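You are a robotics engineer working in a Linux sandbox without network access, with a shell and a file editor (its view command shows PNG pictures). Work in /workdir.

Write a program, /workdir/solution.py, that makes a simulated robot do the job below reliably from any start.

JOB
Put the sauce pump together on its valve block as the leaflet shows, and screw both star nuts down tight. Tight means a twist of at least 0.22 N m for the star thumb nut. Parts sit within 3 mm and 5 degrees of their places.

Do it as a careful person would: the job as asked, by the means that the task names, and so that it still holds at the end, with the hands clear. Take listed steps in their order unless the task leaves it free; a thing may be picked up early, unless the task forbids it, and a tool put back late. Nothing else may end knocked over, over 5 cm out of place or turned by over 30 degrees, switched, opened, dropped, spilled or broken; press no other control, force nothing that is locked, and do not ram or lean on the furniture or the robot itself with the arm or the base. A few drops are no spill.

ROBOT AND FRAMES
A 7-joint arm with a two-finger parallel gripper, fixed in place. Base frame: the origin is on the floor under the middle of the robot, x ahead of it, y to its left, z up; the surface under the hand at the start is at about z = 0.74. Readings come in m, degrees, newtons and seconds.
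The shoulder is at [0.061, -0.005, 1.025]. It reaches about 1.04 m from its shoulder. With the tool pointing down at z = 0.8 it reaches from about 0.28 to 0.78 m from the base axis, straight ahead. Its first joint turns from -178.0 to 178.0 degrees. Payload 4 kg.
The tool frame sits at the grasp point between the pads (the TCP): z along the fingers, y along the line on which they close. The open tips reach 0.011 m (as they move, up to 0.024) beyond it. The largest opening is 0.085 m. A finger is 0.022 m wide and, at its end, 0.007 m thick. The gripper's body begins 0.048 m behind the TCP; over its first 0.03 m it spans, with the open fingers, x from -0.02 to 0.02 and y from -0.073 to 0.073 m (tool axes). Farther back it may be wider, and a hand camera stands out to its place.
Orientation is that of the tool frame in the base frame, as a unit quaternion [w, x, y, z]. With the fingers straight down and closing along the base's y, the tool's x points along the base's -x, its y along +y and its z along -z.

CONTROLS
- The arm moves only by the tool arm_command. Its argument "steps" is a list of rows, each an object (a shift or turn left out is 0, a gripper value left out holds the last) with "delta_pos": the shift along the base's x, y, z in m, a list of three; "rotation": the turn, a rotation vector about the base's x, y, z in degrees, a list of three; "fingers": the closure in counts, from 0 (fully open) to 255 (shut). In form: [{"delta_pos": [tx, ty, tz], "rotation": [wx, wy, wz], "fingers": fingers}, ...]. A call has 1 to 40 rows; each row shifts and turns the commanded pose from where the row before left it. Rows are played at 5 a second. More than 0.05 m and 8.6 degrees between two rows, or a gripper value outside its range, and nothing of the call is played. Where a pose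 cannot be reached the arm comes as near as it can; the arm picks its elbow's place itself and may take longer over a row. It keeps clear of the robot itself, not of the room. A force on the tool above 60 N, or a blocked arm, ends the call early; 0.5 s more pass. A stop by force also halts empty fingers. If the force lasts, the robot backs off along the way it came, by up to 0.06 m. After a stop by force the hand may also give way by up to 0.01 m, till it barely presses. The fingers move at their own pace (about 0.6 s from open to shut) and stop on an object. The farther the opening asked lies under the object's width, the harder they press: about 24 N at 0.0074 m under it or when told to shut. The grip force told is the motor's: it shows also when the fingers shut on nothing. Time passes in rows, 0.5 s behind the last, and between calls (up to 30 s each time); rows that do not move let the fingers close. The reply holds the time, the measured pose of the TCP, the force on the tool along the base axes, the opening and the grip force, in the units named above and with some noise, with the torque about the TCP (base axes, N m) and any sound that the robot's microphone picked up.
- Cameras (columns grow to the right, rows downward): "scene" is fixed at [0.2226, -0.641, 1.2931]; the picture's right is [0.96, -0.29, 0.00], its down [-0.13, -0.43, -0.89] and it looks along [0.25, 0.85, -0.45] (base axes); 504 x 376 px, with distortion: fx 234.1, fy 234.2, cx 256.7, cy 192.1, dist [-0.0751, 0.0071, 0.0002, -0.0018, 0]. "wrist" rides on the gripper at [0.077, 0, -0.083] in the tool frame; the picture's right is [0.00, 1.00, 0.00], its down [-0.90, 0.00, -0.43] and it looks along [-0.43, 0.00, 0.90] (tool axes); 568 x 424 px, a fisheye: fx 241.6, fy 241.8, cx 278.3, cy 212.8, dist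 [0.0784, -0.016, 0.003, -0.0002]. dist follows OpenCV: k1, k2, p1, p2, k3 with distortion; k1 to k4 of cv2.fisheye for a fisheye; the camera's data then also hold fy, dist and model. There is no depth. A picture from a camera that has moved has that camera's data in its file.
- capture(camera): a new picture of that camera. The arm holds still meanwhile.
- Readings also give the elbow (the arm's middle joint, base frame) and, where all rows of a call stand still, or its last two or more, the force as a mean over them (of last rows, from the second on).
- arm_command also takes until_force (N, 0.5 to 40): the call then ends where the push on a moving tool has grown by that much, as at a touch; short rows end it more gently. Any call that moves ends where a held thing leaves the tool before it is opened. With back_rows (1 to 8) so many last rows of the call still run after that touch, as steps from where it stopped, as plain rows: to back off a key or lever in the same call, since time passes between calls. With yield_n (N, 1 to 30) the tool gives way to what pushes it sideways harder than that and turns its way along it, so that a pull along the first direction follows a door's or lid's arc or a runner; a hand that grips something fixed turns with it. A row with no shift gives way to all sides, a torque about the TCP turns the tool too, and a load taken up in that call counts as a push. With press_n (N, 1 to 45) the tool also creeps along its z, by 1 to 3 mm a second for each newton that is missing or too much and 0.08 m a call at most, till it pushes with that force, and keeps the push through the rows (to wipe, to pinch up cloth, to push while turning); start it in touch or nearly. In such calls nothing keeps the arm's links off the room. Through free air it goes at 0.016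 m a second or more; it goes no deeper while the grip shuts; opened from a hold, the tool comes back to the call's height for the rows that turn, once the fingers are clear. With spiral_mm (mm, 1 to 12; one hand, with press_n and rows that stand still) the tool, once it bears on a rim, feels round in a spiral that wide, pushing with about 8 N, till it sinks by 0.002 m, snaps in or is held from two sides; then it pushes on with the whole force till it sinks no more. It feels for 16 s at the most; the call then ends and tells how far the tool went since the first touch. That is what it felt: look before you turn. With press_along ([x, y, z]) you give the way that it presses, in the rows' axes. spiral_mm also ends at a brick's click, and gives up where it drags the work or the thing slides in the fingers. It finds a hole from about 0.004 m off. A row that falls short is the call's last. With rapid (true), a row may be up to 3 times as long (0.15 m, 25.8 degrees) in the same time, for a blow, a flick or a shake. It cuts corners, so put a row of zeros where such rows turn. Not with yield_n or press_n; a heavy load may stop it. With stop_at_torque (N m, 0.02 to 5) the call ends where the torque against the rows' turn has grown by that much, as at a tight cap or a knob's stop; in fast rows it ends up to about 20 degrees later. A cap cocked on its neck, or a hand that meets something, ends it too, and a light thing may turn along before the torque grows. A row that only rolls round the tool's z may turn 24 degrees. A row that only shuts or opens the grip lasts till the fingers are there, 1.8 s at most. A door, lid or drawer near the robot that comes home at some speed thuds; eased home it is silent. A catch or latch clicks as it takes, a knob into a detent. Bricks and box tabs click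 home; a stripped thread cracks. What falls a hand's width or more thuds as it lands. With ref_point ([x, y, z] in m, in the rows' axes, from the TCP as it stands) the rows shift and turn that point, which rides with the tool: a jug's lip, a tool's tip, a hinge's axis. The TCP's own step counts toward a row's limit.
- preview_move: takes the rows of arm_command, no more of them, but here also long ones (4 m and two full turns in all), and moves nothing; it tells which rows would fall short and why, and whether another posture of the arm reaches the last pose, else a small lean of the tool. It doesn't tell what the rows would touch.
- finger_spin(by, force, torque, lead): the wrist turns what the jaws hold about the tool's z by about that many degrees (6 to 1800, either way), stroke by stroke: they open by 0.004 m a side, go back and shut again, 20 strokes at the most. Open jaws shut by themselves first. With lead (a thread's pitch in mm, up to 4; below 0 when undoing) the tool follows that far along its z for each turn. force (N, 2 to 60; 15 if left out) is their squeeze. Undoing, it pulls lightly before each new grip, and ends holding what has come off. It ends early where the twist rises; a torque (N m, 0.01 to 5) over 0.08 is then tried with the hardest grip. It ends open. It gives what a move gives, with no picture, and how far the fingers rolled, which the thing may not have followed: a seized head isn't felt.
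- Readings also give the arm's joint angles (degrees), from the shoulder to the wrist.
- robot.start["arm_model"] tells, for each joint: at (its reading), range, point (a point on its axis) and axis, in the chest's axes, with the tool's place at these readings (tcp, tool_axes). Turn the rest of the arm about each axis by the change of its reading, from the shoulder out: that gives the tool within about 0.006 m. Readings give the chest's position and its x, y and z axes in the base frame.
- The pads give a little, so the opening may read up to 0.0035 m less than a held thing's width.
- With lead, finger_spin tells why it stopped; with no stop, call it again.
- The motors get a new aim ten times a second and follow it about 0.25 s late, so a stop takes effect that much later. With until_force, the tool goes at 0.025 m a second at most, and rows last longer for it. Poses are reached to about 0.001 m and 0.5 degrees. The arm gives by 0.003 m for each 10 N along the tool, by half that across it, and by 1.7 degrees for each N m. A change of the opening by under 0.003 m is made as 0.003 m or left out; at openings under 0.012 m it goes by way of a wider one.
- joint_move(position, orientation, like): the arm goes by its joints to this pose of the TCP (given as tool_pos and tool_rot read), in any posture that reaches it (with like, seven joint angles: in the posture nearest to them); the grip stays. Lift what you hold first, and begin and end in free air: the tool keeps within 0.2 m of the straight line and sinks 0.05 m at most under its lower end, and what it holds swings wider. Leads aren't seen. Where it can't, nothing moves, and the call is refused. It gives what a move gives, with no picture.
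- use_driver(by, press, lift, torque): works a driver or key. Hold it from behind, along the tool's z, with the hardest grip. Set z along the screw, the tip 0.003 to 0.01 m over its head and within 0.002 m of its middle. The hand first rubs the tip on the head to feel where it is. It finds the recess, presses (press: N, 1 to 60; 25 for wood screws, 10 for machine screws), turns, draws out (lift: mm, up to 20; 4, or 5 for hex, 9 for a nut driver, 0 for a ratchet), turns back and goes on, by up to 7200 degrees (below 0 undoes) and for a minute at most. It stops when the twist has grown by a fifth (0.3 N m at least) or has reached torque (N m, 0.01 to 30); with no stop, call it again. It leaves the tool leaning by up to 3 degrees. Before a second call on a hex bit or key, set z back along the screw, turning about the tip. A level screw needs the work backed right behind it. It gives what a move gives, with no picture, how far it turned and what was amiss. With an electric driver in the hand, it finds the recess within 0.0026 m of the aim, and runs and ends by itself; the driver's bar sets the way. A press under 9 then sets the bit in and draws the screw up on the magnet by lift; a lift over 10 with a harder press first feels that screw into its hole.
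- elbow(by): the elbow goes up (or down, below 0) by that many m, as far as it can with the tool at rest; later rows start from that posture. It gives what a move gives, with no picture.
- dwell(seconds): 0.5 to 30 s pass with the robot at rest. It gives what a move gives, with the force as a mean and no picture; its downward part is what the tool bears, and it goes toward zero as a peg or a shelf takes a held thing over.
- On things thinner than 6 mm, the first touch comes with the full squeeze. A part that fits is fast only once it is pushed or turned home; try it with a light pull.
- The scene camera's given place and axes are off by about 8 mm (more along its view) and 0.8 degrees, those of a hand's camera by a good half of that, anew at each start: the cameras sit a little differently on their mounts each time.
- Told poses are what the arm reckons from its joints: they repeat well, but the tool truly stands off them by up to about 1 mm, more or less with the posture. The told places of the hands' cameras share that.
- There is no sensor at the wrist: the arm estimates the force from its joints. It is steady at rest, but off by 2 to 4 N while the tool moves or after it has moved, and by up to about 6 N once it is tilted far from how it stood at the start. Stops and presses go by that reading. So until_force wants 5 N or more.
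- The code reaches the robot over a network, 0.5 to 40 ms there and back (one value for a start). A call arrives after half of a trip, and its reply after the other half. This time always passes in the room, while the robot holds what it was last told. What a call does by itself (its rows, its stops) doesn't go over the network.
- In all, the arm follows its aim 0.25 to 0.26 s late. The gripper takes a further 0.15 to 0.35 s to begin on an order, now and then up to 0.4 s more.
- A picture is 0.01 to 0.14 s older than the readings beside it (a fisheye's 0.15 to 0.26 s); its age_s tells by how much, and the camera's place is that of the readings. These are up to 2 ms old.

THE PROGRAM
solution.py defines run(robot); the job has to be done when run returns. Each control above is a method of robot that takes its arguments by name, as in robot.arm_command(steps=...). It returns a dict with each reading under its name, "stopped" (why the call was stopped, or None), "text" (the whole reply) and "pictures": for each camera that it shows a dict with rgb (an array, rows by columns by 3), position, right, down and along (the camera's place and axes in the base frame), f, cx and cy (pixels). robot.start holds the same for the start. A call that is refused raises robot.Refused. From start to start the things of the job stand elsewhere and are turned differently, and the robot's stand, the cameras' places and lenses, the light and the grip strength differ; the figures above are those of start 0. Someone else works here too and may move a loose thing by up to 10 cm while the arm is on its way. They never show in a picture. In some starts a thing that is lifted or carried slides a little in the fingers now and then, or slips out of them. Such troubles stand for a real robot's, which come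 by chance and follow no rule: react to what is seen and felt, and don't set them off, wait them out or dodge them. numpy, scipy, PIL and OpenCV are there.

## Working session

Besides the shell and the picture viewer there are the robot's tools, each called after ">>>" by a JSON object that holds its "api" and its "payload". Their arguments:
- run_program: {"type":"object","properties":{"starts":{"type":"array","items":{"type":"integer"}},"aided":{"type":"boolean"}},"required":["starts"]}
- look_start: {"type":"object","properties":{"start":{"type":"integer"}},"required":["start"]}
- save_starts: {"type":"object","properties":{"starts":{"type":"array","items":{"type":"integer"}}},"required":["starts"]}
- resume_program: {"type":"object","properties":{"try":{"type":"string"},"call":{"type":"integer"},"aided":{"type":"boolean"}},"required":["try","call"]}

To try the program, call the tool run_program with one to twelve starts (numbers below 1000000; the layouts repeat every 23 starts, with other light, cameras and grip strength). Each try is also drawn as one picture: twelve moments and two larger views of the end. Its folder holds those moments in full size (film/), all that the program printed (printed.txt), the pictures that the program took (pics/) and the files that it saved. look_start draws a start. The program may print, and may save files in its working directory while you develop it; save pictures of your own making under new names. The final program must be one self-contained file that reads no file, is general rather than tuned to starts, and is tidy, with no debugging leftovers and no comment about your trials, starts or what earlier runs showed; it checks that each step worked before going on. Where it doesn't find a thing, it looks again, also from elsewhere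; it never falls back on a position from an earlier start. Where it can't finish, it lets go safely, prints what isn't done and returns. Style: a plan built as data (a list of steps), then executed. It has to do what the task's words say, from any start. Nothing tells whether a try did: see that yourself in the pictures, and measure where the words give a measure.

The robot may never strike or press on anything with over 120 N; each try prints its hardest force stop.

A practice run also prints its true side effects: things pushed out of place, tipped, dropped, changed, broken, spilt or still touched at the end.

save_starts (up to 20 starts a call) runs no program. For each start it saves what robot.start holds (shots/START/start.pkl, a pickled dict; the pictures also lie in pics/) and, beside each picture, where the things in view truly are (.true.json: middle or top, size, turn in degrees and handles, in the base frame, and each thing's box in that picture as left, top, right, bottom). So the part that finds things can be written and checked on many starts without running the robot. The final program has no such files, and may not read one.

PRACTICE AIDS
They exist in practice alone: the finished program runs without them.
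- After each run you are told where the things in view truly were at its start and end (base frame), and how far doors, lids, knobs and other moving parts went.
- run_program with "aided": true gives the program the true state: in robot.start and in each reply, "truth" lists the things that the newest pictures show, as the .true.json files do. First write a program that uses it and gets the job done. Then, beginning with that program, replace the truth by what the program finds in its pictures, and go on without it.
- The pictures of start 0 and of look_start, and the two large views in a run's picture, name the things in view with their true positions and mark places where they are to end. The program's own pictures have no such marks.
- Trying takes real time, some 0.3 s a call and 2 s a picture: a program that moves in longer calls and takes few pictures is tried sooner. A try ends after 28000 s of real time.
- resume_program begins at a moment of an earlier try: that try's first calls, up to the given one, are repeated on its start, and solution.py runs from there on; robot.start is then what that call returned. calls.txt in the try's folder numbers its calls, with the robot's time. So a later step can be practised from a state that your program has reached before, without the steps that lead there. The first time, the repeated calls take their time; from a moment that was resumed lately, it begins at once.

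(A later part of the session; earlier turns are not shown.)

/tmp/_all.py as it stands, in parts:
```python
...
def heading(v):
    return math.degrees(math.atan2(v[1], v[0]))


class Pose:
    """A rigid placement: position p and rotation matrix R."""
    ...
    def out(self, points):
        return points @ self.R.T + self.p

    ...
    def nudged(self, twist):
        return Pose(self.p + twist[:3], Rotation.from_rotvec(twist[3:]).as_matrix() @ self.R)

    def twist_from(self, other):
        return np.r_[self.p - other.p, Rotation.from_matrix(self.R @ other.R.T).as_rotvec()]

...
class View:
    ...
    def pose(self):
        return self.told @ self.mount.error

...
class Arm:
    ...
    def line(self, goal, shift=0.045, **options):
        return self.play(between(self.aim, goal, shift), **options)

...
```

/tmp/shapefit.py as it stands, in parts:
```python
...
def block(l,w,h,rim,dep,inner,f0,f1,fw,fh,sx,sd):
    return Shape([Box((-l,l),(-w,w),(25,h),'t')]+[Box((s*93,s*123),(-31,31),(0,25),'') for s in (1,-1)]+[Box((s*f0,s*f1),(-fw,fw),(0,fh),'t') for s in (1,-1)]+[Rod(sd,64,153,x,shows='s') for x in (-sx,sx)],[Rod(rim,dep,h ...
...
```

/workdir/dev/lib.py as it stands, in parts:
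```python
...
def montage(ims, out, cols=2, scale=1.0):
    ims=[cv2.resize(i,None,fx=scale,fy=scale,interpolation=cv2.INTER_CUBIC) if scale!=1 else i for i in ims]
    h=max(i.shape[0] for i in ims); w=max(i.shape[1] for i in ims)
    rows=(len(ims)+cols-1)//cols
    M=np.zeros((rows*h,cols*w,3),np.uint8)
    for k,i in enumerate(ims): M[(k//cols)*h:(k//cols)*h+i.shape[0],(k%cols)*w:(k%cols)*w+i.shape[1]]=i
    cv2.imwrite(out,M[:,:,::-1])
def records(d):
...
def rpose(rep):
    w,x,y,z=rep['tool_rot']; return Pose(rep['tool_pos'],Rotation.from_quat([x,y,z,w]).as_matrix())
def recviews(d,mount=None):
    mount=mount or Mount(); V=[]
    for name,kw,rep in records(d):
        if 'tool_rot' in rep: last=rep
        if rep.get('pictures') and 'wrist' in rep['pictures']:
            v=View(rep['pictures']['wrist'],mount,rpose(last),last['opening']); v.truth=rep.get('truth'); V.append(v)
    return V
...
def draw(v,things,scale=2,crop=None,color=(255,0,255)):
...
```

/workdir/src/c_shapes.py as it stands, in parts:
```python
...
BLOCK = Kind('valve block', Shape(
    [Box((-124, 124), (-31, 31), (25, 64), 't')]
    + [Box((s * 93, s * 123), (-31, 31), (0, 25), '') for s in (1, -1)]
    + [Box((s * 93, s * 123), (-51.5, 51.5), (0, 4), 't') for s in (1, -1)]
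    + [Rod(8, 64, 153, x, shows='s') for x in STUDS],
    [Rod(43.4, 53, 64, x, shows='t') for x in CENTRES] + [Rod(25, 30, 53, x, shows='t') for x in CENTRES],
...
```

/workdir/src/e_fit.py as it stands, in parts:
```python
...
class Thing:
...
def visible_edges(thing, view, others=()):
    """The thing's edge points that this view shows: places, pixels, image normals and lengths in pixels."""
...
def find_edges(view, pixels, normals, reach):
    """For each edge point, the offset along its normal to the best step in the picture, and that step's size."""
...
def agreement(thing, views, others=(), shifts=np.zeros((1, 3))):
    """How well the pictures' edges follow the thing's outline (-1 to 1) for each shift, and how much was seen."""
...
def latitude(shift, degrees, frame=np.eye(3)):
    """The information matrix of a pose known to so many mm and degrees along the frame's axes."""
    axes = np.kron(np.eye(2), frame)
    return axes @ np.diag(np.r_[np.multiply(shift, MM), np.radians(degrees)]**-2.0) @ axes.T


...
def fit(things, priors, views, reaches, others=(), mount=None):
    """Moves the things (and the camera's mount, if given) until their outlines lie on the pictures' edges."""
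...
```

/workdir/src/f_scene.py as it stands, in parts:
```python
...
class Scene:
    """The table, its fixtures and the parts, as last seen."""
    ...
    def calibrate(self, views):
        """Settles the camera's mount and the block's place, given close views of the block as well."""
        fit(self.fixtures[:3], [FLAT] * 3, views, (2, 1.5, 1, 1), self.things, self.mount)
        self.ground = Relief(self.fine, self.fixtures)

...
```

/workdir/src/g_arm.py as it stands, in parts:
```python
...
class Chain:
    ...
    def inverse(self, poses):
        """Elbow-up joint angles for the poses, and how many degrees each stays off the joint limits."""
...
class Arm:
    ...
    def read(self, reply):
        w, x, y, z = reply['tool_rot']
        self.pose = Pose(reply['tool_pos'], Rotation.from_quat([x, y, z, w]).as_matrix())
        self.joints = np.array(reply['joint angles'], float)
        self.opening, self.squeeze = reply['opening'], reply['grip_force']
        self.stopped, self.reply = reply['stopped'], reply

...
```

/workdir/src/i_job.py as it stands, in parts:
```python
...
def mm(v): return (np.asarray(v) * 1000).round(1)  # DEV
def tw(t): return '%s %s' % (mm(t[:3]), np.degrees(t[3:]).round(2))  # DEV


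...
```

```bash
cd /workdir; cat > dev/trace.py <<'E'
exec(open('/workdir/dev/lib.py').read())
d=sys.argv[1]; t0,t1=map(float,sys.argv[2:4])
Rr=records(d); aim=rpose(Rr[0][2]); t=0
for n,(name,kw,rep) in enumerate(Rr[1:],1):
    if name=='arm_command':
        a0=aim
        for r in kw['steps']: aim=aim.nudged(np.r_[r.get('delta_pos',[0,0,0]),np.radians(r.get('rotation',[0,0,0]))])
    if 'tool_rot' in rep:
        t=rep['time_s']; p=rpose(rep); e=p.twist_from(aim)
        if t0<=t<=t1: print(n,'%.1f'%t,name,len(kw.get('steps',[])),{k:v for k,v in kw.items() if k!='steps'},[r['fingers'] for r in kw.get('steps',[]) if 'fingers' in r],'p',(p.p*1000).round(1),'err',(e[:3]*1000).round(1),np.degrees(e[3:]).round(2),'F',rep['ft_force'],'o',rep['opening'],(rep['stopped'] or '')[:int(sys.argv[4]) if len(sys.argv)>4 else 60])
        if rep['stopped'] or name!='arm_command': aim=p
    elif t0<=t<=t1: print(n,name,rep.get('refused',''))
E
python3 dev/trace.py runs/010_start23 30 106
```

```text
17 31.0 arm_command 7 {} [0] p [ 440.    -0.  1039.6] err [-0.1 -0.  -0.4] [-0.08  0.24  0.16] F [-0.3, 0.6, 0.9] o 0.0852 
18 capture 
19 33.1 arm_command 7 {} [0] p [ 389.2 -190.1 1038.9] err [ 0.  -0.1 -1.1] [-0.14 -0.21  0.1 ] F [0.4, 1.2, 0.8] o 0.0852 
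20 capture 
21 39.2 arm_command 12 {} [] p [644.6  90.2 929.3] err [ 0.4  0.  -0.7] [0.03 0.16 0.08] F [-0.1, 0.4, 1.2] o 0.0852 
22 capture 
23 42.3 arm_command 13 {} [] p [644.4 150.4 929.2] err [ 0.3  0.2 -0.8] [-0.11  0.03 -0.11] F [0.3, -0.1, 0.3] o 0.0852 
24 capture 
25 45.5 arm_command 13 {} [] p [643.9  90.5 929. ] err [-0.3  0.3 -1. ] [-0.15  0.05 -0.03] F [-0.4, 0.8, 1.4] o 0.0852 
26 capture 
27 48.7 arm_command 13 {} [] p [643.8 149.8 929.1] err [-0.3 -0.4 -0.9] [-0.15 -0.06 -0.04] F [-0.4, -0.8, 0.2] o 0.0852 
28 capture 
29 59.0 arm_command 13 {} [135] p [417.5 413.5 865.9] err [-0.  -0.3 -1.4] [-0.14 -0.08 -0.13] F [-0.5, -0.2, 0.2] o 0.0404 
30 capture 
31 61.7 arm_command 9 {} [135] p [418.6 412.9 796.2] err [ 0.3 -0.8 -1.1] [-0.06 -0.1  -0.  ] F [0.4, 0.1, 0.7] o 0.0404 
32 capture 
33 64.4 arm_command 9 {} [135] p [418.6 412.5 796.1] err [ 0.  -0.5 -1.2] [-0.16 -0.16 -0.  ] F [0.4, 1.0, 2.2] o 0.0404 
34 capture 
35 67.1 arm_command 9 {} [135] p [418.6 412.2 796. ] err [ 0.2 -0.7 -1.3] [-0.06  0.1   0.  ] F [-0.7, 0.0, 0.3] o 0.0404 
36 capture 
37 68.4 arm_command 2 {} [135] p [418.1 413.6 796.6] err [-0.3  0.8 -0.6] [0.06 0.15 0.03] F [-0.9, 0.7, -0.1] o 0.0404 
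38 70.5 arm_command 8 {'until_force': 6} [] p [418.2 412.2 765.3] err [-0.4  0.2 -1.9] [-0.    0.    0.21] F [0.7, 0.8, 0.9] o 0.0404 
39 72.3 arm_command 1 {} [213] p [418.6 412.3 765.6] err [-0.   0.3 -1.6] [-0.    0.    0.21] F [0.3, 0.2, 0.9] o 0.0216 
40 73.4 arm_command 3 {} [] p [418.5 411.8 786.1] err [-0.1 -0.2 -1.1] [-0.    0.    0.21] F [-0.1, 1.3, 0.7] o 0.0216 
41 78.2 arm_command 21 {} [] p [644.1  61.7 842.4] err [-0.2 -0.4 -1.8] [-0.08 -0.14  0.05] F [0.0, 0.4, 0.7] o 0.0216 
42 capture 
43 79.1 arm_command 1 {} [] p [645.   62.2 843.4] err [-0.3  0.4 -1.6] [-0.08 -0.14  0.29] F [0.1, 1.1, 1.8] o 0.0216 
44 80.2 arm_command 3 {'until_force': 6} [] p [644.9  62.3 832.2] err [-0.4  0.5 -1.8] [-0.08 -0.14  0.29] F [0.0, -0.9, 2.1] o 0.0216 
45 80.9 arm_command 1 {} [] p [645.1  61.2 831.2] err [-0.5 -0.1 -1.8] [-0.16 -0.29  0.08] F [0.0, -0.3, 1.0] o 0.0216 
46 81.7 arm_command 1 {'until_force': 6} [] p [645.7  61.3 829.3] err [ 0.1 -0.  -2.2] [-0.26 -0.24  0.08] F [-0.6, 0.6, -0.6] o 0.0216 
47 82.6 arm_command 1 {} [153] p [645.8  61.2 829.5] err [ 0.2 -0.1 -2. ] [ 0.29 -0.1  -0.03] F [-0.9, 0.8, 1.1] o 0.034 
48 83.9 arm_command 4 {} [] p [646.   61.4 863.9] err [ 0.4  0.1 -1.7] [ 0.29 -0.1  -0.03] F [-0.5, 1.2, -0.2] o 0.034 
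49 capture 
50 87.7 arm_command 14 {} [135] p [492.3 343.6 873.6] err [ 0.1 -0.1 -1.5] [-0.11  0.01  0.07] F [0.0, 0.9, 0.8] o 0.04 
51 capture 
52 89.4 arm_command 4 {} [135] p [491.8 343.7 803.4] err [-0.7  0.2 -1.7] [-0.11  0.01  0.07] F [0.2, 0.1, 1.8] o 0.04 
53 capture 
54 90.6 arm_command 1 {} [135] p [491.9 343.7 803.6] err [-0.4  0.6 -1.5] [-0.11  0.01  0.07] F [0.4, 0.1, 1.9] o 0.04 
55 92.7 arm_command 8 {'until_force': 6} [] p [493.  342.5 773.3] err [ 0.2  0.  -1.8] [-0.23  0.03  0.14] F [-1.0, 1.5, 1.0] o 0.04 
56 94.6 arm_command 1 {} [213] p [493.  342.5 773.3] err [ 0.2  0.  -1.8] [-0.23  0.03  0.14] F [-1.1, 1.6, 1.2] o 0.0216 
57 95.7 arm_command 3 {} [] p [493.1 342.2 792.9] err [ 0.3 -0.3 -2.2] [-0.23  0.03  0.14] F [0.7, -1.0, 0.3] o 0.0216 
58 99.5 arm_command 16 {} [] p [645.  119.4 842.3] err [ 0.1 -0.  -1.9] [-0.08 -0.14 -0.2 ] F [0.8, 0.0, 0.5] o 0.0216 
59 capture 
60 100.3 arm_command 1 {} [] p [645.  119.4 842.2] err [-0.4 -0.3 -2.8] [-0.08 -0.14 -0.2 ] F [0.9, 0.1, 0.4] o 0.0216 
61 101.5 arm_command 3 {'until_force': 6} [] p [645.6 119.4 831.9] err [ 0.2 -0.3 -2.1] [-0.08 -0.14 -0.2 ] F [1.0, 0.9, 1.3] o 0.0216 
62 102.2 arm_command 1 {} [] p [645.2 120.4 830.5] err [ 0.1  0.4 -2.5] [-0.19  0.22  0.22] F [1.6, 0.1, 1.3] o 0.0216 
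63 102.9 arm_command 1 {'until_force': 6} [] p [645.3 119.9 829.6] err [ 0.2 -0.1 -1.9] [-0.17 -0.03  0.11] F [-0.6, -0.5, 1.1] o 0.0216 
64 104.0 arm_command 1 {} [153] p [645.3 119.9 829.6] err [ 0.2 -0.1 -1.9] [-0.17 -0.03  0.11] F [-0.5, -0.5, 1.2] o 0.034 
65 105.3 arm_command 4 {} [] p [645.2 119.7 864. ] err [ 0.1 -0.3 -2.1] [-0.17 -0.03  0.11] F [-0.1, -0.5, 0.6] o 0.034 
66 capture 
```

```bash
cd /workdir; python3 dev/trace.py runs/010_start23 0 30 | grep -v capture | cut -c1-120;  python3 dev/trace.py runs/010_start23 106 210 | grep -v capture | cut -c1-120; for s in 31 36; do python3 dev/trace.py runs/008_start$s 0 60 | grep -v capture | cut -c1-120; done
```

```text
2 8.7 arm_command 40 {} [0] p [ 563.7 -429.9 1041.9] err [ 0.  -0.2 -0.7] [0.02 0.11 0.22] F [-0.6, 0.2, 0.6] o 0.0852 
3 10.2 arm_command 5 {} [] p [ 580.5 -437.6 1038.6] err [-0.5 -0.5 -1.4] [-0.14 -0.17  0.03] F [-1.5, 0.8, -0.7] o 0.085
5 12.4 arm_command 8 {} [0] p [ 699.3 -232.2 1039.1] err [ 0.2  0.3 -0.9] [ 0.05  0.13 -0.21] F [-0.5, -0.1, -0.1] o 0.0
7 14.7 arm_command 8 {} [0] p [ 739.6    0.5 1039.4] err [-0.5  0.5 -0.6] [ 0.18 -0.11 -0.14] F [0.0, 0.5, -0.3] o 0.085
9 16.9 arm_command 8 {} [0] p [ 699.2  232.5 1039.2] err [ 0.1 -0.1 -0.8] [-0.09  0.05 -0.05] F [-0.5, -0.1, 0.6] o 0.08
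11 19.1 arm_command 8 {} [0] p [ 580.9  437.1 1038.7] err [-0.1 -0.  -1.3] [-0.09  0.17  0.13] F [-0.5, -0.5, -0.3] o 0.
13 21.4 arm_command 8 {} [0] p [ 400.1  589.1 1039.3] err [ 0.   0.2 -0.7] [-0.16 -0.1  -0.06] F [0.2, -0.5, 1.2] o 0.08
15 29.0 arm_command 35 {} [0] p [ 389.1  189.8 1039. ] err [-0.1 -0.2 -1. ] [-0.06 -0.1  -0.1 ] F [0.9, 2.6, 0.7] o 0.08
67 107.2 arm_command 5 {} [135] p [745.5 176.1 864.3] err [ 0.3  0.1 -1.8] [0.03 0.17 0.09] F [-0.6, 0.5, -1.0] o 0.04 
69 108.5 arm_command 1 {} [100] p [745.4 175.9 864.2] err [ 0.2 -0.1 -1.9] [0.03 0.17 0.09] F [-0.7, 0.4, -1.2] o 0.052 
70 109.9 arm_command 4 {} [] p [745.1 176.1 884.1] err [-0.1  0.1 -2.2] [0.03 0.17 0.09] F [-1.1, 0.4, 0.6] o 0.052 
71 114.8 arm_command 22 {} [0] p [745.5 175.7 859.2] err [ 0.1 -0.2 -1.2] [-0.11 -0.08  0.  ] F [0.3, 0.0, 1.3] o 0.0852
73 118.8 arm_command 17 {} [0] p [745.3 175.5 849.6] err [-0.1 -0.4 -1.2] [-0.21 -0.14  0.08] F [0.6, -0.1, 1.3] o 0.085
75 122.8 arm_command 17 {} [0] p [745.6 176.1 849.4] err [ 0.2  0.2 -1.4] [-0.16 -0.01  0.06] F [-0.2, 0.6, 1.1] o 0.085
77 125.6 arm_command 7 {} [135] p [748.4 150.8 865.1] err [ 0.2  0.5 -1. ] [ 0.19  0.17 -0.07] F [-1.3, 0.3, -0.4] o 0.0
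79 127.0 arm_command 1 {} [98] p [748.4 150.8 864.8] err [ 0.2  0.5 -1.3] [ 0.19  0.17 -0.07] F [-1.3, 0.3, -0.4] o 0.05
80 128.3 arm_command 4 {} [] p [748.5 150.7 886.1] err [ 0.3  0.4 -0.8] [0.18 0.16 0.03] F [-0.6, 1.0, 0.1] o 0.0524 
81 135.2 arm_command 32 {} [0] p [748.7 150.5 858.2] err [ 0.3 -0.3 -2.2] [ 0.   -0.    0.07] F [-0.4, 0.8, 0.5] o 0.085
83 139.2 arm_command 17 {} [0] p [748.7 150.7 849. ] err [ 0.3 -0.1 -1.8] [ 0.01 -0.11 -0.3 ] F [-1.0, -0.2, 0.3] o 0.08
85 143.2 arm_command 17 {} [0] p [748.2 150.9 848.8] err [-0.2  0.1 -2. ] [0.24 0.09 0.07] F [-0.5, 0.3, 0.5] o 0.0852 
87 146.0 arm_command 7 {} [135] p [748.3 150.1 864. ] err [ 0.1 -0.3 -2.1] [0.09 0.11 0.03] F [-0.5, -0.7, 0.3] o 0.0404
89 147.3 arm_command 1 {} [98] p [748.4 150.1 863.9] err [ 0.2 -0.3 -2.2] [0.09 0.11 0.03] F [-0.5, -0.7, 0.4] o 0.0524 
90 148.4 arm_command 3 {} [] p [748.3 150.2 883.8] err [ 0.1 -0.2 -2.2] [0.09 0.11 0.03] F [-1.4, -1.6, 0.5] o 0.0524 
91 155.3 arm_command 32 {} [0] p [748.9 149.5 859.3] err [ 0.5 -0.6 -1.1] [ 0.03 -0.16 -0.03] F [-1.3, -0.2, 1.9] o 0.08
93 159.3 arm_command 17 {} [0] p [748.8 149.9 849.4] err [ 0.4 -0.2 -1.4] [-0.01  0.11 -0.13] F [-1.2, -1.0, 1.1] o 0.08
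95 163.3 arm_command 17 {} [0] p [748.7 149.6 850. ] err [ 0.3 -0.5 -0.8] [-0.17  0.16  0.13] F [0.5, 0.2, -0.7] o 0.085
97 166.1 arm_command 7 {} [135] p [748.1 149.5 865.1] err [-0.2 -0.9 -1. ] [0.19 0.16 0.03] F [-0.7, -0.9, 0.8] o 0.0396
99 167.4 arm_command 1 {} [101] p [748.1 149.6 865.2] err [-0.2 -0.8 -0.9] [0.19 0.16 0.03] F [-0.7, -1.0, 0.8] o 0.0516
100 168.8 arm_command 4 {} [] p [748.9 149.7 886.2] err [ 0.6 -0.7 -1.1] [0.19 0.16 0.03] F [-0.7, 1.7, 1.6] o 0.0516 
101 175.7 arm_command 32 {} [0] p [747.8 149.6 858.3] err [-0.3 -0.  -2.1] [ 0.03 -0.16  0.  ] F [-0.8, 0.5, 0.0] o 0.08
103 179.7 arm_command 17 {} [0] p [748.5 149.6 848.5] err [ 0.4 -0.  -2.3] [-0.25  0.2   0.02] F [-0.2, 0.2, 0.0] o 0.08
105 183.6 arm_command 17 {} [0] p [748.3 149.8 849.3] err [ 0.2  0.2 -1.5] [ 0.41 -0.07  0.  ] F [-0.2, 0.2, -0.3] o 0.0
107 186.5 arm_command 7 {} [135] p [748.7 149.9 864.2] err [ 0.4 -0.4 -1.9] [ 0.05 -0.06  0.07] F [-0.4, -0.3, 0.4] o 0.
109 187.9 arm_command 1 {} [98] p [748.7 150.  864.9] err [ 0.4 -0.3 -1.2] [ 0.05 -0.06  0.07] F [-0.7, -0.2, 1.0] o 0.0
110 189.2 arm_command 4 {} [] p [748.8 149.8 885.3] err [ 0.5 -0.5 -1.7] [ 0.05 -0.06  0.07] F [-0.8, -0.1, 1.4] o 0.052
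111 196.1 arm_command 32 {} [0] p [748.8 150.  857.9] err [ 0.1 -0.  -2.5] [-0.13 -0.19  0.14] F [0.5, 0.3, -0.1] o 0.08
113 200.1 arm_command 17 {} [0] p [749.5 149.5 847.8] err [ 0.8 -0.5 -3. ] [-0.11 -0.01 -0.11] F [0.1, 1.1, 1.3] o 0.085
115 204.1 arm_command 17 {} [0] p [749.  149.8 848.3] err [ 0.3 -0.2 -2.5] [0.24 0.09 0.14] F [-0.1, 0.0, 0.9] o 0.0852 
117 206.9 arm_command 7 {} [135] p [748.2 149.9 863.4] err [-0.  -0.5 -2.7] [ 0.09  0.11 -0.07] F [-0.9, -0.8, -0.7] o 0
1 6.0 arm_command 27 {} [] p [ 580.6 -437.5 1039.3] err [-0.4 -0.4 -0.7] [0.01 0.04 0.13] F [0.5, 0.3, -1.6] o 0.0851 
3 8.1 arm_command 8 {} [] p [ 699.1 -232.2 1039.7] err [ 0.   0.3 -0.3] [-0.18  0.02  0.18] F [-0.4, -0.2, -2.8] o 0.085
5 10.3 arm_command 8 {} [] p [ 740.2   -0.  1039.3] err [ 0.1 -0.  -0.7] [-0.14 -0.11 -0.18] F [-1.5, -2.8, -3.5] o 0.08
7 12.5 arm_command 8 {} [] p [ 698.6  232.7 1039.1] err [-0.5  0.1 -0.9] [-0.13 -0.2  -0.07] F [-0.2, -1.3, -4.3] o 0.08
9 14.6 arm_command 8 {} [] p [ 581.1  437.5 1039.7] err [ 0.1  0.4 -0.3] [-0.01  0.04 -0.13] F [-1.3, -2.2, -3.0] o 0.08
11 16.8 arm_command 8 {} [] p [ 400.7  589.2 1039.1] err [ 0.6  0.3 -0.9] [ 0.11 -0.02 -0.28] F [-0.6, -1.8, -2.4] o 0.0
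13 23.8 arm_command 32 {} [] p [ 250.4  329.3 1039.3] err [ 0.3  0.2 -0.7] [ 0.14  0.08 -0.27] F [-1.4, -2.0, -2.2] o 0.
15 25.8 arm_command 7 {} [] p [ 389.4  189.8 1039.6] err [ 0.2 -0.2 -0.4] [-0.  0. -0.] F [1.4, -0.2, -2.5] o 0.0851 
17 27.8 arm_command 7 {} [] p [ 440.1   -0.3 1039. ] err [ 0.  -0.3 -1. ] [0.08 0.08 0.16] F [-1.2, 0.4, -3.5] o 0.0851 
19 29.7 arm_command 7 {} [] p [ 389.3 -189.9 1039.8] err [ 0.1  0.1 -0.2] [ 0.11 -0.2  -0.16] F [-0.5, -1.5, -2.5] o 0.0
21 31.7 arm_command 7 {} [] p [ 250.1 -329.2 1039.6] err [ 0.  -0.1 -0.4] [ 0.14 -0.08  0.02] F [0.3, -0.8, -0.9] o 0.08
1 4.7 arm_command 18 {} [] p [ 740.3   -0.1 1040.1] err [ 0.2 -0.2  0.1] [ 0.02  0.05 -0.16] F [-0.2, -1.8, -0.5] o 0.08
3 6.9 arm_command 8 {} [] p [ 698.7 -232.4 1040.3] err [-0.4  0.1  0.3] [-0.1  -0.08  0.03] F [-0.3, -1.0, -0.4] o 0.085
5 10.2 arm_command 14 {} [] p [ 698.9  232.6 1040.4] err [-0.2 -0.1  0.4] [ 0.2  -0.15 -0.09] F [1.3, 0.5, 0.3] o 0.0853
7 12.4 arm_command 8 {} [] p [ 581.1  436.6 1040.8] err [ 0.1 -0.6  0.8] [-0.06  0.19 -0.12] F [-0.1, -0.5, -1.2] o 0.08
9 14.5 arm_command 8 {} [] p [ 400.3  588.9 1040.6] err [ 0.2 -0.1  0.6] [-0.24  0.03  0.07] F [1.6, -1.2, -0.7] o 0.085
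11 16.7 arm_command 8 {} [] p [ 178.4  668.9 1040.5] err [ 0.2 -0.9  0.5] [-0.    0.05 -0.06] F [0.0, -3.0, -1.2] o 0.08
13 18.8 arm_command 8 {} [] p [ -58.2  669.3 1040.7] err [-0.2 -0.5  0.7] [ 0.11 -0.01 -0.17] F [0.7, -2.5, -0.5] o 0.08
15 25.8 arm_command 32 {} [] p [  60.3  379.4 1040.7] err [ 0.2 -0.7  0.7] [ 0.23 -0.   -0.11] F [1.3, -1.5, -0.5] o 0.0
17 28.1 arm_command 9 {} [] p [ 250.6  328.5 1040.7] err [ 0.5 -0.7  0.7] [ 0.11 -0.03 -0.02] F [1.3, -2.5, -0.7] o 0.08
19 30.2 arm_command 8 {} [] p [ 389.2  189.2 1040.4] err [ 0.  -0.9  0.4] [ 0.07  0.35 -0.1 ] F [-0.7, -2.1, 0.4] o 0.08
21 32.4 arm_command 8 {} [] p [ 439.7   -0.6 1041.1] err [-0.4 -0.7  1.1] [-0.   -0.16  0.16] F [-1.4, -2.3, 0.2] o 0.08
```

```bash
cd /workdir; python3 - <<'E'
exec(open('/workdir/dev/lib.py').read())
V=recviews('runs/010_start23'); m=V[0].mount
sc=Scene(V[1:11],m); sc.calibrate(V[1:15]); print(tw(m.error.twist_from(Pose())),mm(sc.block.pose.p),heading(sc.block.pose.R[:,0]))
Rr=records('runs/010_start23'); caps=[(n,r) for n,r in enumerate(Rr) if r[2].get('pictures')]
for k,v in enumerate(V):
    b=Thing(BLOCK,sc.block.pose); a,seen=agreement(b,[v])
    if seen>500:
        fit([b],[latitude((3,3,3),(1,1,1))],[v],(3,2,1.5,1,1))
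        n,r=caps[k]; last=[x[2] for x in Rr[:n+1] if 'tool_rot' in x[2]][-1]
        cam=v.tool.inverse()@v.told
        print(n,'%.2f %d'%(agreement(b,[v])[0][0],seen),tw(b.pose.twist_from(sc.block.pose)),'j7 %.0f'%last['joint angles'][6],'age',r[2]['pictures']['wrist'].get('age_s'),'cam',mm(cam.p),np.degrees(Rotation.from_matrix(cam.R).as_rotvec()).round(2))
E
```

```text
[-1.3  2.2  4.9] [-0.23  0.06  0.39] [644.3 120.  739.9] 90.02470361097973
0 0.59 536 [-1.1 -0.5  1.1] [-0.32  0.4  -0.42] j7 -140 age 0.188 cam [ 77.1  -0.1 -81.8] [-20.   -19.94  88.41]
1 0.59 539 [-1.  -0.6  1.1] [-0.23  0.4  -0.38] j7 -140 age 0.185 cam [ 77.1  -0.2 -81.8] [-20.01 -19.95  88.42]
8 0.83 1073 [-0.5  0.  -0.4] [ 0.43  0.05 -0.12] j7 72 age 0.178 cam [ 76.5  -0.7 -81.4] [-19.95 -20.03  88.41]
10 0.82 807 [-0.3  0.5  1. ] [ 0.19  0.05 -0.05] j7 72 age 0.205 cam [ 76.5  -0.9 -82.2] [-19.96 -19.83  88.34]
16 0.67 708 [-0.7 -0.   0.6] [-0.36 -0.02 -0.05] j7 -94 age 0.195 cam [ 76.9   0.6 -81.6] [-20.   -20.1   88.35]
18 0.60 692 [-0.2  0.1  0.6] [ 0.01 -0.29 -0.04] j7 -91 age 0.188 cam [ 77.2   0.5 -81.2] [-19.96 -20.03  88.42]
20 0.67 572 [-1.3 -1.5  0.6] [-0.03  0.08  0.02] j7 -87 age 0.182 cam [ 77.6   0.1 -81.6] [-20.04 -19.94  88.35]
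22 0.83 1589 [ 0.1  0.3 -0.4] [ 0.17 -0.06 -0.04] j7 -116 age 0.182 cam [ 77.4   0.4 -81.4] [-20.16 -20.    88.39]
24 0.85 1680 [ 0.2 -0.2  0.5] [-0.06  0.01  0.05] j7 -51 age 0.204 cam [ 77.    0.7 -81.3] [-20.07 -20.11  88.35]
26 0.87 1774 [ 0.1 -0.   0. ] [0.01 0.04 0.04] j7 26 age 0.179 cam [ 76.4  -0.3 -81.7] [-20.02 -20.01  88.34]
28 0.84 1382 [-0.3  0.4  0.5] [ 0.09  0.26 -0.07] j7 95 age 0.2 cam [ 77.2  -0.5 -81.5] [-20.04 -19.91  88.36]
42 0.77 1267 [ 0.4 -0.7  0.5] [ 0.07 -0.18 -0.48] j7 -54 age 0.206 cam [ 76.7   0.7 -81.8] [-20.08 -20.02  88.42]
49 0.88 1213 [ 0.1 -0.3  0.5] [ 0.06 -0.19 -0.05] j7 -54 age 0.207 cam [ 76.7   0.6 -81.8] [-20.01 -20.03  88.28]
59 0.85 1744 [ 0.2 -0.2  0.6] [ 0.03 -0.16 -0.  ] j7 -59 age 0.189 cam [ 77.2   0.3 -81.7] [-20.04 -20.09  88.24]
66 0.89 1779 [-0.2 -0.2  0.4] [ 0.09 -0.05 -0.03] j7 -59 age 0.189 cam [ 76.8   0.3 -81.6] [-20.13 -20.1   88.42]
68 0.84 1164 [-0.4 -0.4  0.7] [-0.08  0.03  0.04] j7 -64 age 0.193 cam [ 76.6   0.7 -81.6] [-20.03 -20.03  88.4 ]
72 0.90 1532 [-0.1 -0.7  0. ] [-0.07  0.12 -0.01] j7 94 age 0.191 cam [ 76.5  -0.6 -81.7] [-19.93 -19.92  88.41]
74 0.78 923 [ 0.7 -0.1  1.2] [ 0.19  0.1  -0.1 ] j7 -3 age 0.188 cam [ 76.2   0.4 -81.6] [-19.84 -20.1   88.34]
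76 0.88 1456 [ 0.2 -0.5  0.9] [-0.13  0.06  0.13] j7 -100 age 0.195 cam [ 77.3   0.3 -81.7] [-20.1  -20.08  88.36]
78 0.91 1631 [-0.4 -0.5  0.6] [-0.05  0.05  0.09] j7 -129 age 0.207 cam [ 77.6   0.1 -81.6] [-20.07 -20.03  88.35]
82 0.91 1636 [ 0.1 -0.1 -0.3] [-0.16  0.08  0.04] j7 94 age 0.191 cam [ 76.8  -0.3 -81.5] [-19.91 -19.88  88.44]
84 0.79 921 [-0.2  0.   0.3] [ 0.2   0.22 -0.25] j7 -5 age 0.188 cam [ 76.5   0.1 -81.5] [-19.98 -20.05  88.27]
86 0.87 1419 [ 0.  -0.6  1.1] [-0.12 -0.05  0.15] j7 -101 age 0.195 cam [ 77.2   0.3 -81.9] [-20.07 -19.9   88.45]
88 0.91 1645 [-0.1 -0.6  0.7] [-0.09 -0.03  0.09] j7 -130 age 0.191 cam [ 77.5   0.  -81.8] [-20.12 -19.9   88.42]
92 0.91 1636 [ 0.  -0.4  0. ] [-0.1   0.14  0.  ] j7 93 age 0.199 cam [ 76.7  -0.3 -81.6] [-19.83 -19.95  88.34]
94 0.79 922 [-0.1 -0.3  0.6] [ 0.26  0.23 -0.3 ] j7 -5 age 0.186 cam [ 76.6   0.3 -81.8] [-19.99 -20.03  88.29]
96 0.86 1429 [ 0.1 -0.8  0.7] [-0.15 -0.05  0.16] j7 -102 age 0.193 cam [ 77.6   0.3 -81.6] [-20.12 -20.06  88.43]
98 0.91 1649 [-0.4 -0.8  0.6] [-0.08 -0.02  0.09] j7 -132 age 0.208 cam [ 77.7   0.  -81.6] [-20.15 -19.89  88.41]
102 0.91 1640 [-0.2 -0.3 -0.1] [-0.16  0.14  0.04] j7 92 age 0.206 cam [ 76.7  -0.6 -81.4] [-19.83 -20.02  88.34]
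104 0.78 914 [-0.6 -0.4  0.4] [ 0.14  0.25 -0.24] j7 -6 age 0.203 cam [ 76.5   0.4 -81.8] [-19.97 -20.16  88.36]
106 0.87 1418 [-0.1 -0.6  1. ] [-0.15 -0.06  0.15] j7 -103 age 0.2 cam [ 77.4   0.3 -81.8] [-20.02 -19.97  88.3 ]
108 0.91 1649 [-0.6 -0.7  1.3] [0.01 0.03 0.09] j7 -134 age 0.209 cam [ 77.9   0.3 -81.8] [-20.11 -19.95  88.39]
112 0.91 1640 [ 0.4 -0.9  0.4] [-0.11  0.07  0.01] j7 92 age 0.18 cam [ 76.3  -0.7 -81.8] [-19.94 -19.84  88.41]
114 0.79 897 [ 0.1 -0.1  0.4] [ 0.36  0.19 -0.39] j7 -7 age 0.211 cam [ 76.5   0.3 -81.7] [-19.92 -20.    88.28]
116 0.87 1422 [ 0.6 -0.6  1.4] [-0.13 -0.13  0.12] j7 -104 age 0.184 cam [ 77.2   0.2 -81.8] [-20.03 -19.93  88.43]
118 0.91 1655 [-0.4 -0.6  0.6] [-0.09  0.04  0.12] j7 -135 age 0.196 cam [ 77.4  -0.2 -81.7] [-20.02 -19.9   88.35]
```

```bash
cd /workdir; cat > /tmp/t.py <<'E'
exec(open('/workdir/dev/lib.py').read())
V=recviews('runs/010_start23'); m=V[0].mount
sc=Scene(V[1:11],m); sc.calibrate(V[1:15])
Rr=records('runs/010_start23'); caps=[n for n,r in enumerate(Rr) if r[2].get('pictures')]
for v,n in list(zip(V,caps))[:24]: print(n,mm(v.told.p-v.tool.out(np.array([.077,0,-.0817]))),mm(v.tool.p))
def dr(v,t):
    im=draw(v,[],2)
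    pts,pix,nor,ln=visible_edges(t,v); off,st=find_edges(v,pix,nor,3)
    for p,n_,o,s in zip(pix,nor,off,st):
        a=(p+.5)*2-.5; b=a+n_*o*20
        cv2.line(im,tuple(np.round(a*8).astype(int)),tuple(np.round(b*8).astype(int)),(255,0,255) if s>8 else (255,255,0),1,cv2.LINE_AA,3)
    return im
montage([dr(V[caps.index(n)],sc.block)[:700,130:1030] for n in (42,49,94,96)],'view/a.png',2)
E
python3 /tmp/t.py
```

```text
0 [-0.1 -0.1  0.1] [ 419.4  -13.4 1091.1]
1 [-0.1 -0.2  0.1] [ 419.4  -13.4 1091.1]
4 [-0.7 -0.3 -0. ] [ 580.5 -437.6 1038.6]
6 [-0.8 -0.8  0.1] [ 699.3 -232.2 1039.1]
8 [-0.6 -0.5 -0.4] [ 739.6    0.5 1039.4]
10 [-0.8 -0.8  0.2] [ 699.2  232.5 1039.2]
12 [-0.7 -0.4 -0.3] [ 580.9  437.1 1038.7]
14 [-0.4 -0.8 -0.1] [ 400.1  589.1 1039.3]
16 [-0.5 -0.2 -0.1] [ 389.1  189.8 1039. ]
18 [-0.5 -0.2 -0.5] [ 440.    -0.  1039.6]
20 [-0.4 -0.4 -0.1] [ 389.2 -190.1 1038.9]
22 [-0.6 -0.3 -0.3] [644.6  90.2 929.3]
24 [-0.3 -0.6 -0.4] [644.4 150.4 929.2]
26 [-0.6 -0.3  0. ] [643.9  90.5 929. ]
28 [-0.5 -0.2 -0.2] [643.8 149.8 929.1]
30 [ 0.  -0.6 -0.2] [417.5 413.5 865.9]
32 [-0.4 -0.3 -0.1] [418.6 412.9 796.2]
34 [-0.4 -0.3 -0.2] [418.6 412.5 796.1]
36 [-0.4 -0.7 -0.1] [418.6 412.2 796. ]
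42 [-0.7 -0.3  0.1] [644.1  61.7 842.4]
49 [-0.6 -0.3  0.1] [646.   61.4 863.9]
51 [-0.7 -0.1 -0.2] [492.3 343.6 873.6]
53 [-0.2 -0.4 -0.2] [491.8 343.7 803.4]
59 [-0.  -0.3 -0. ] [645.  119.4 842.3]
```

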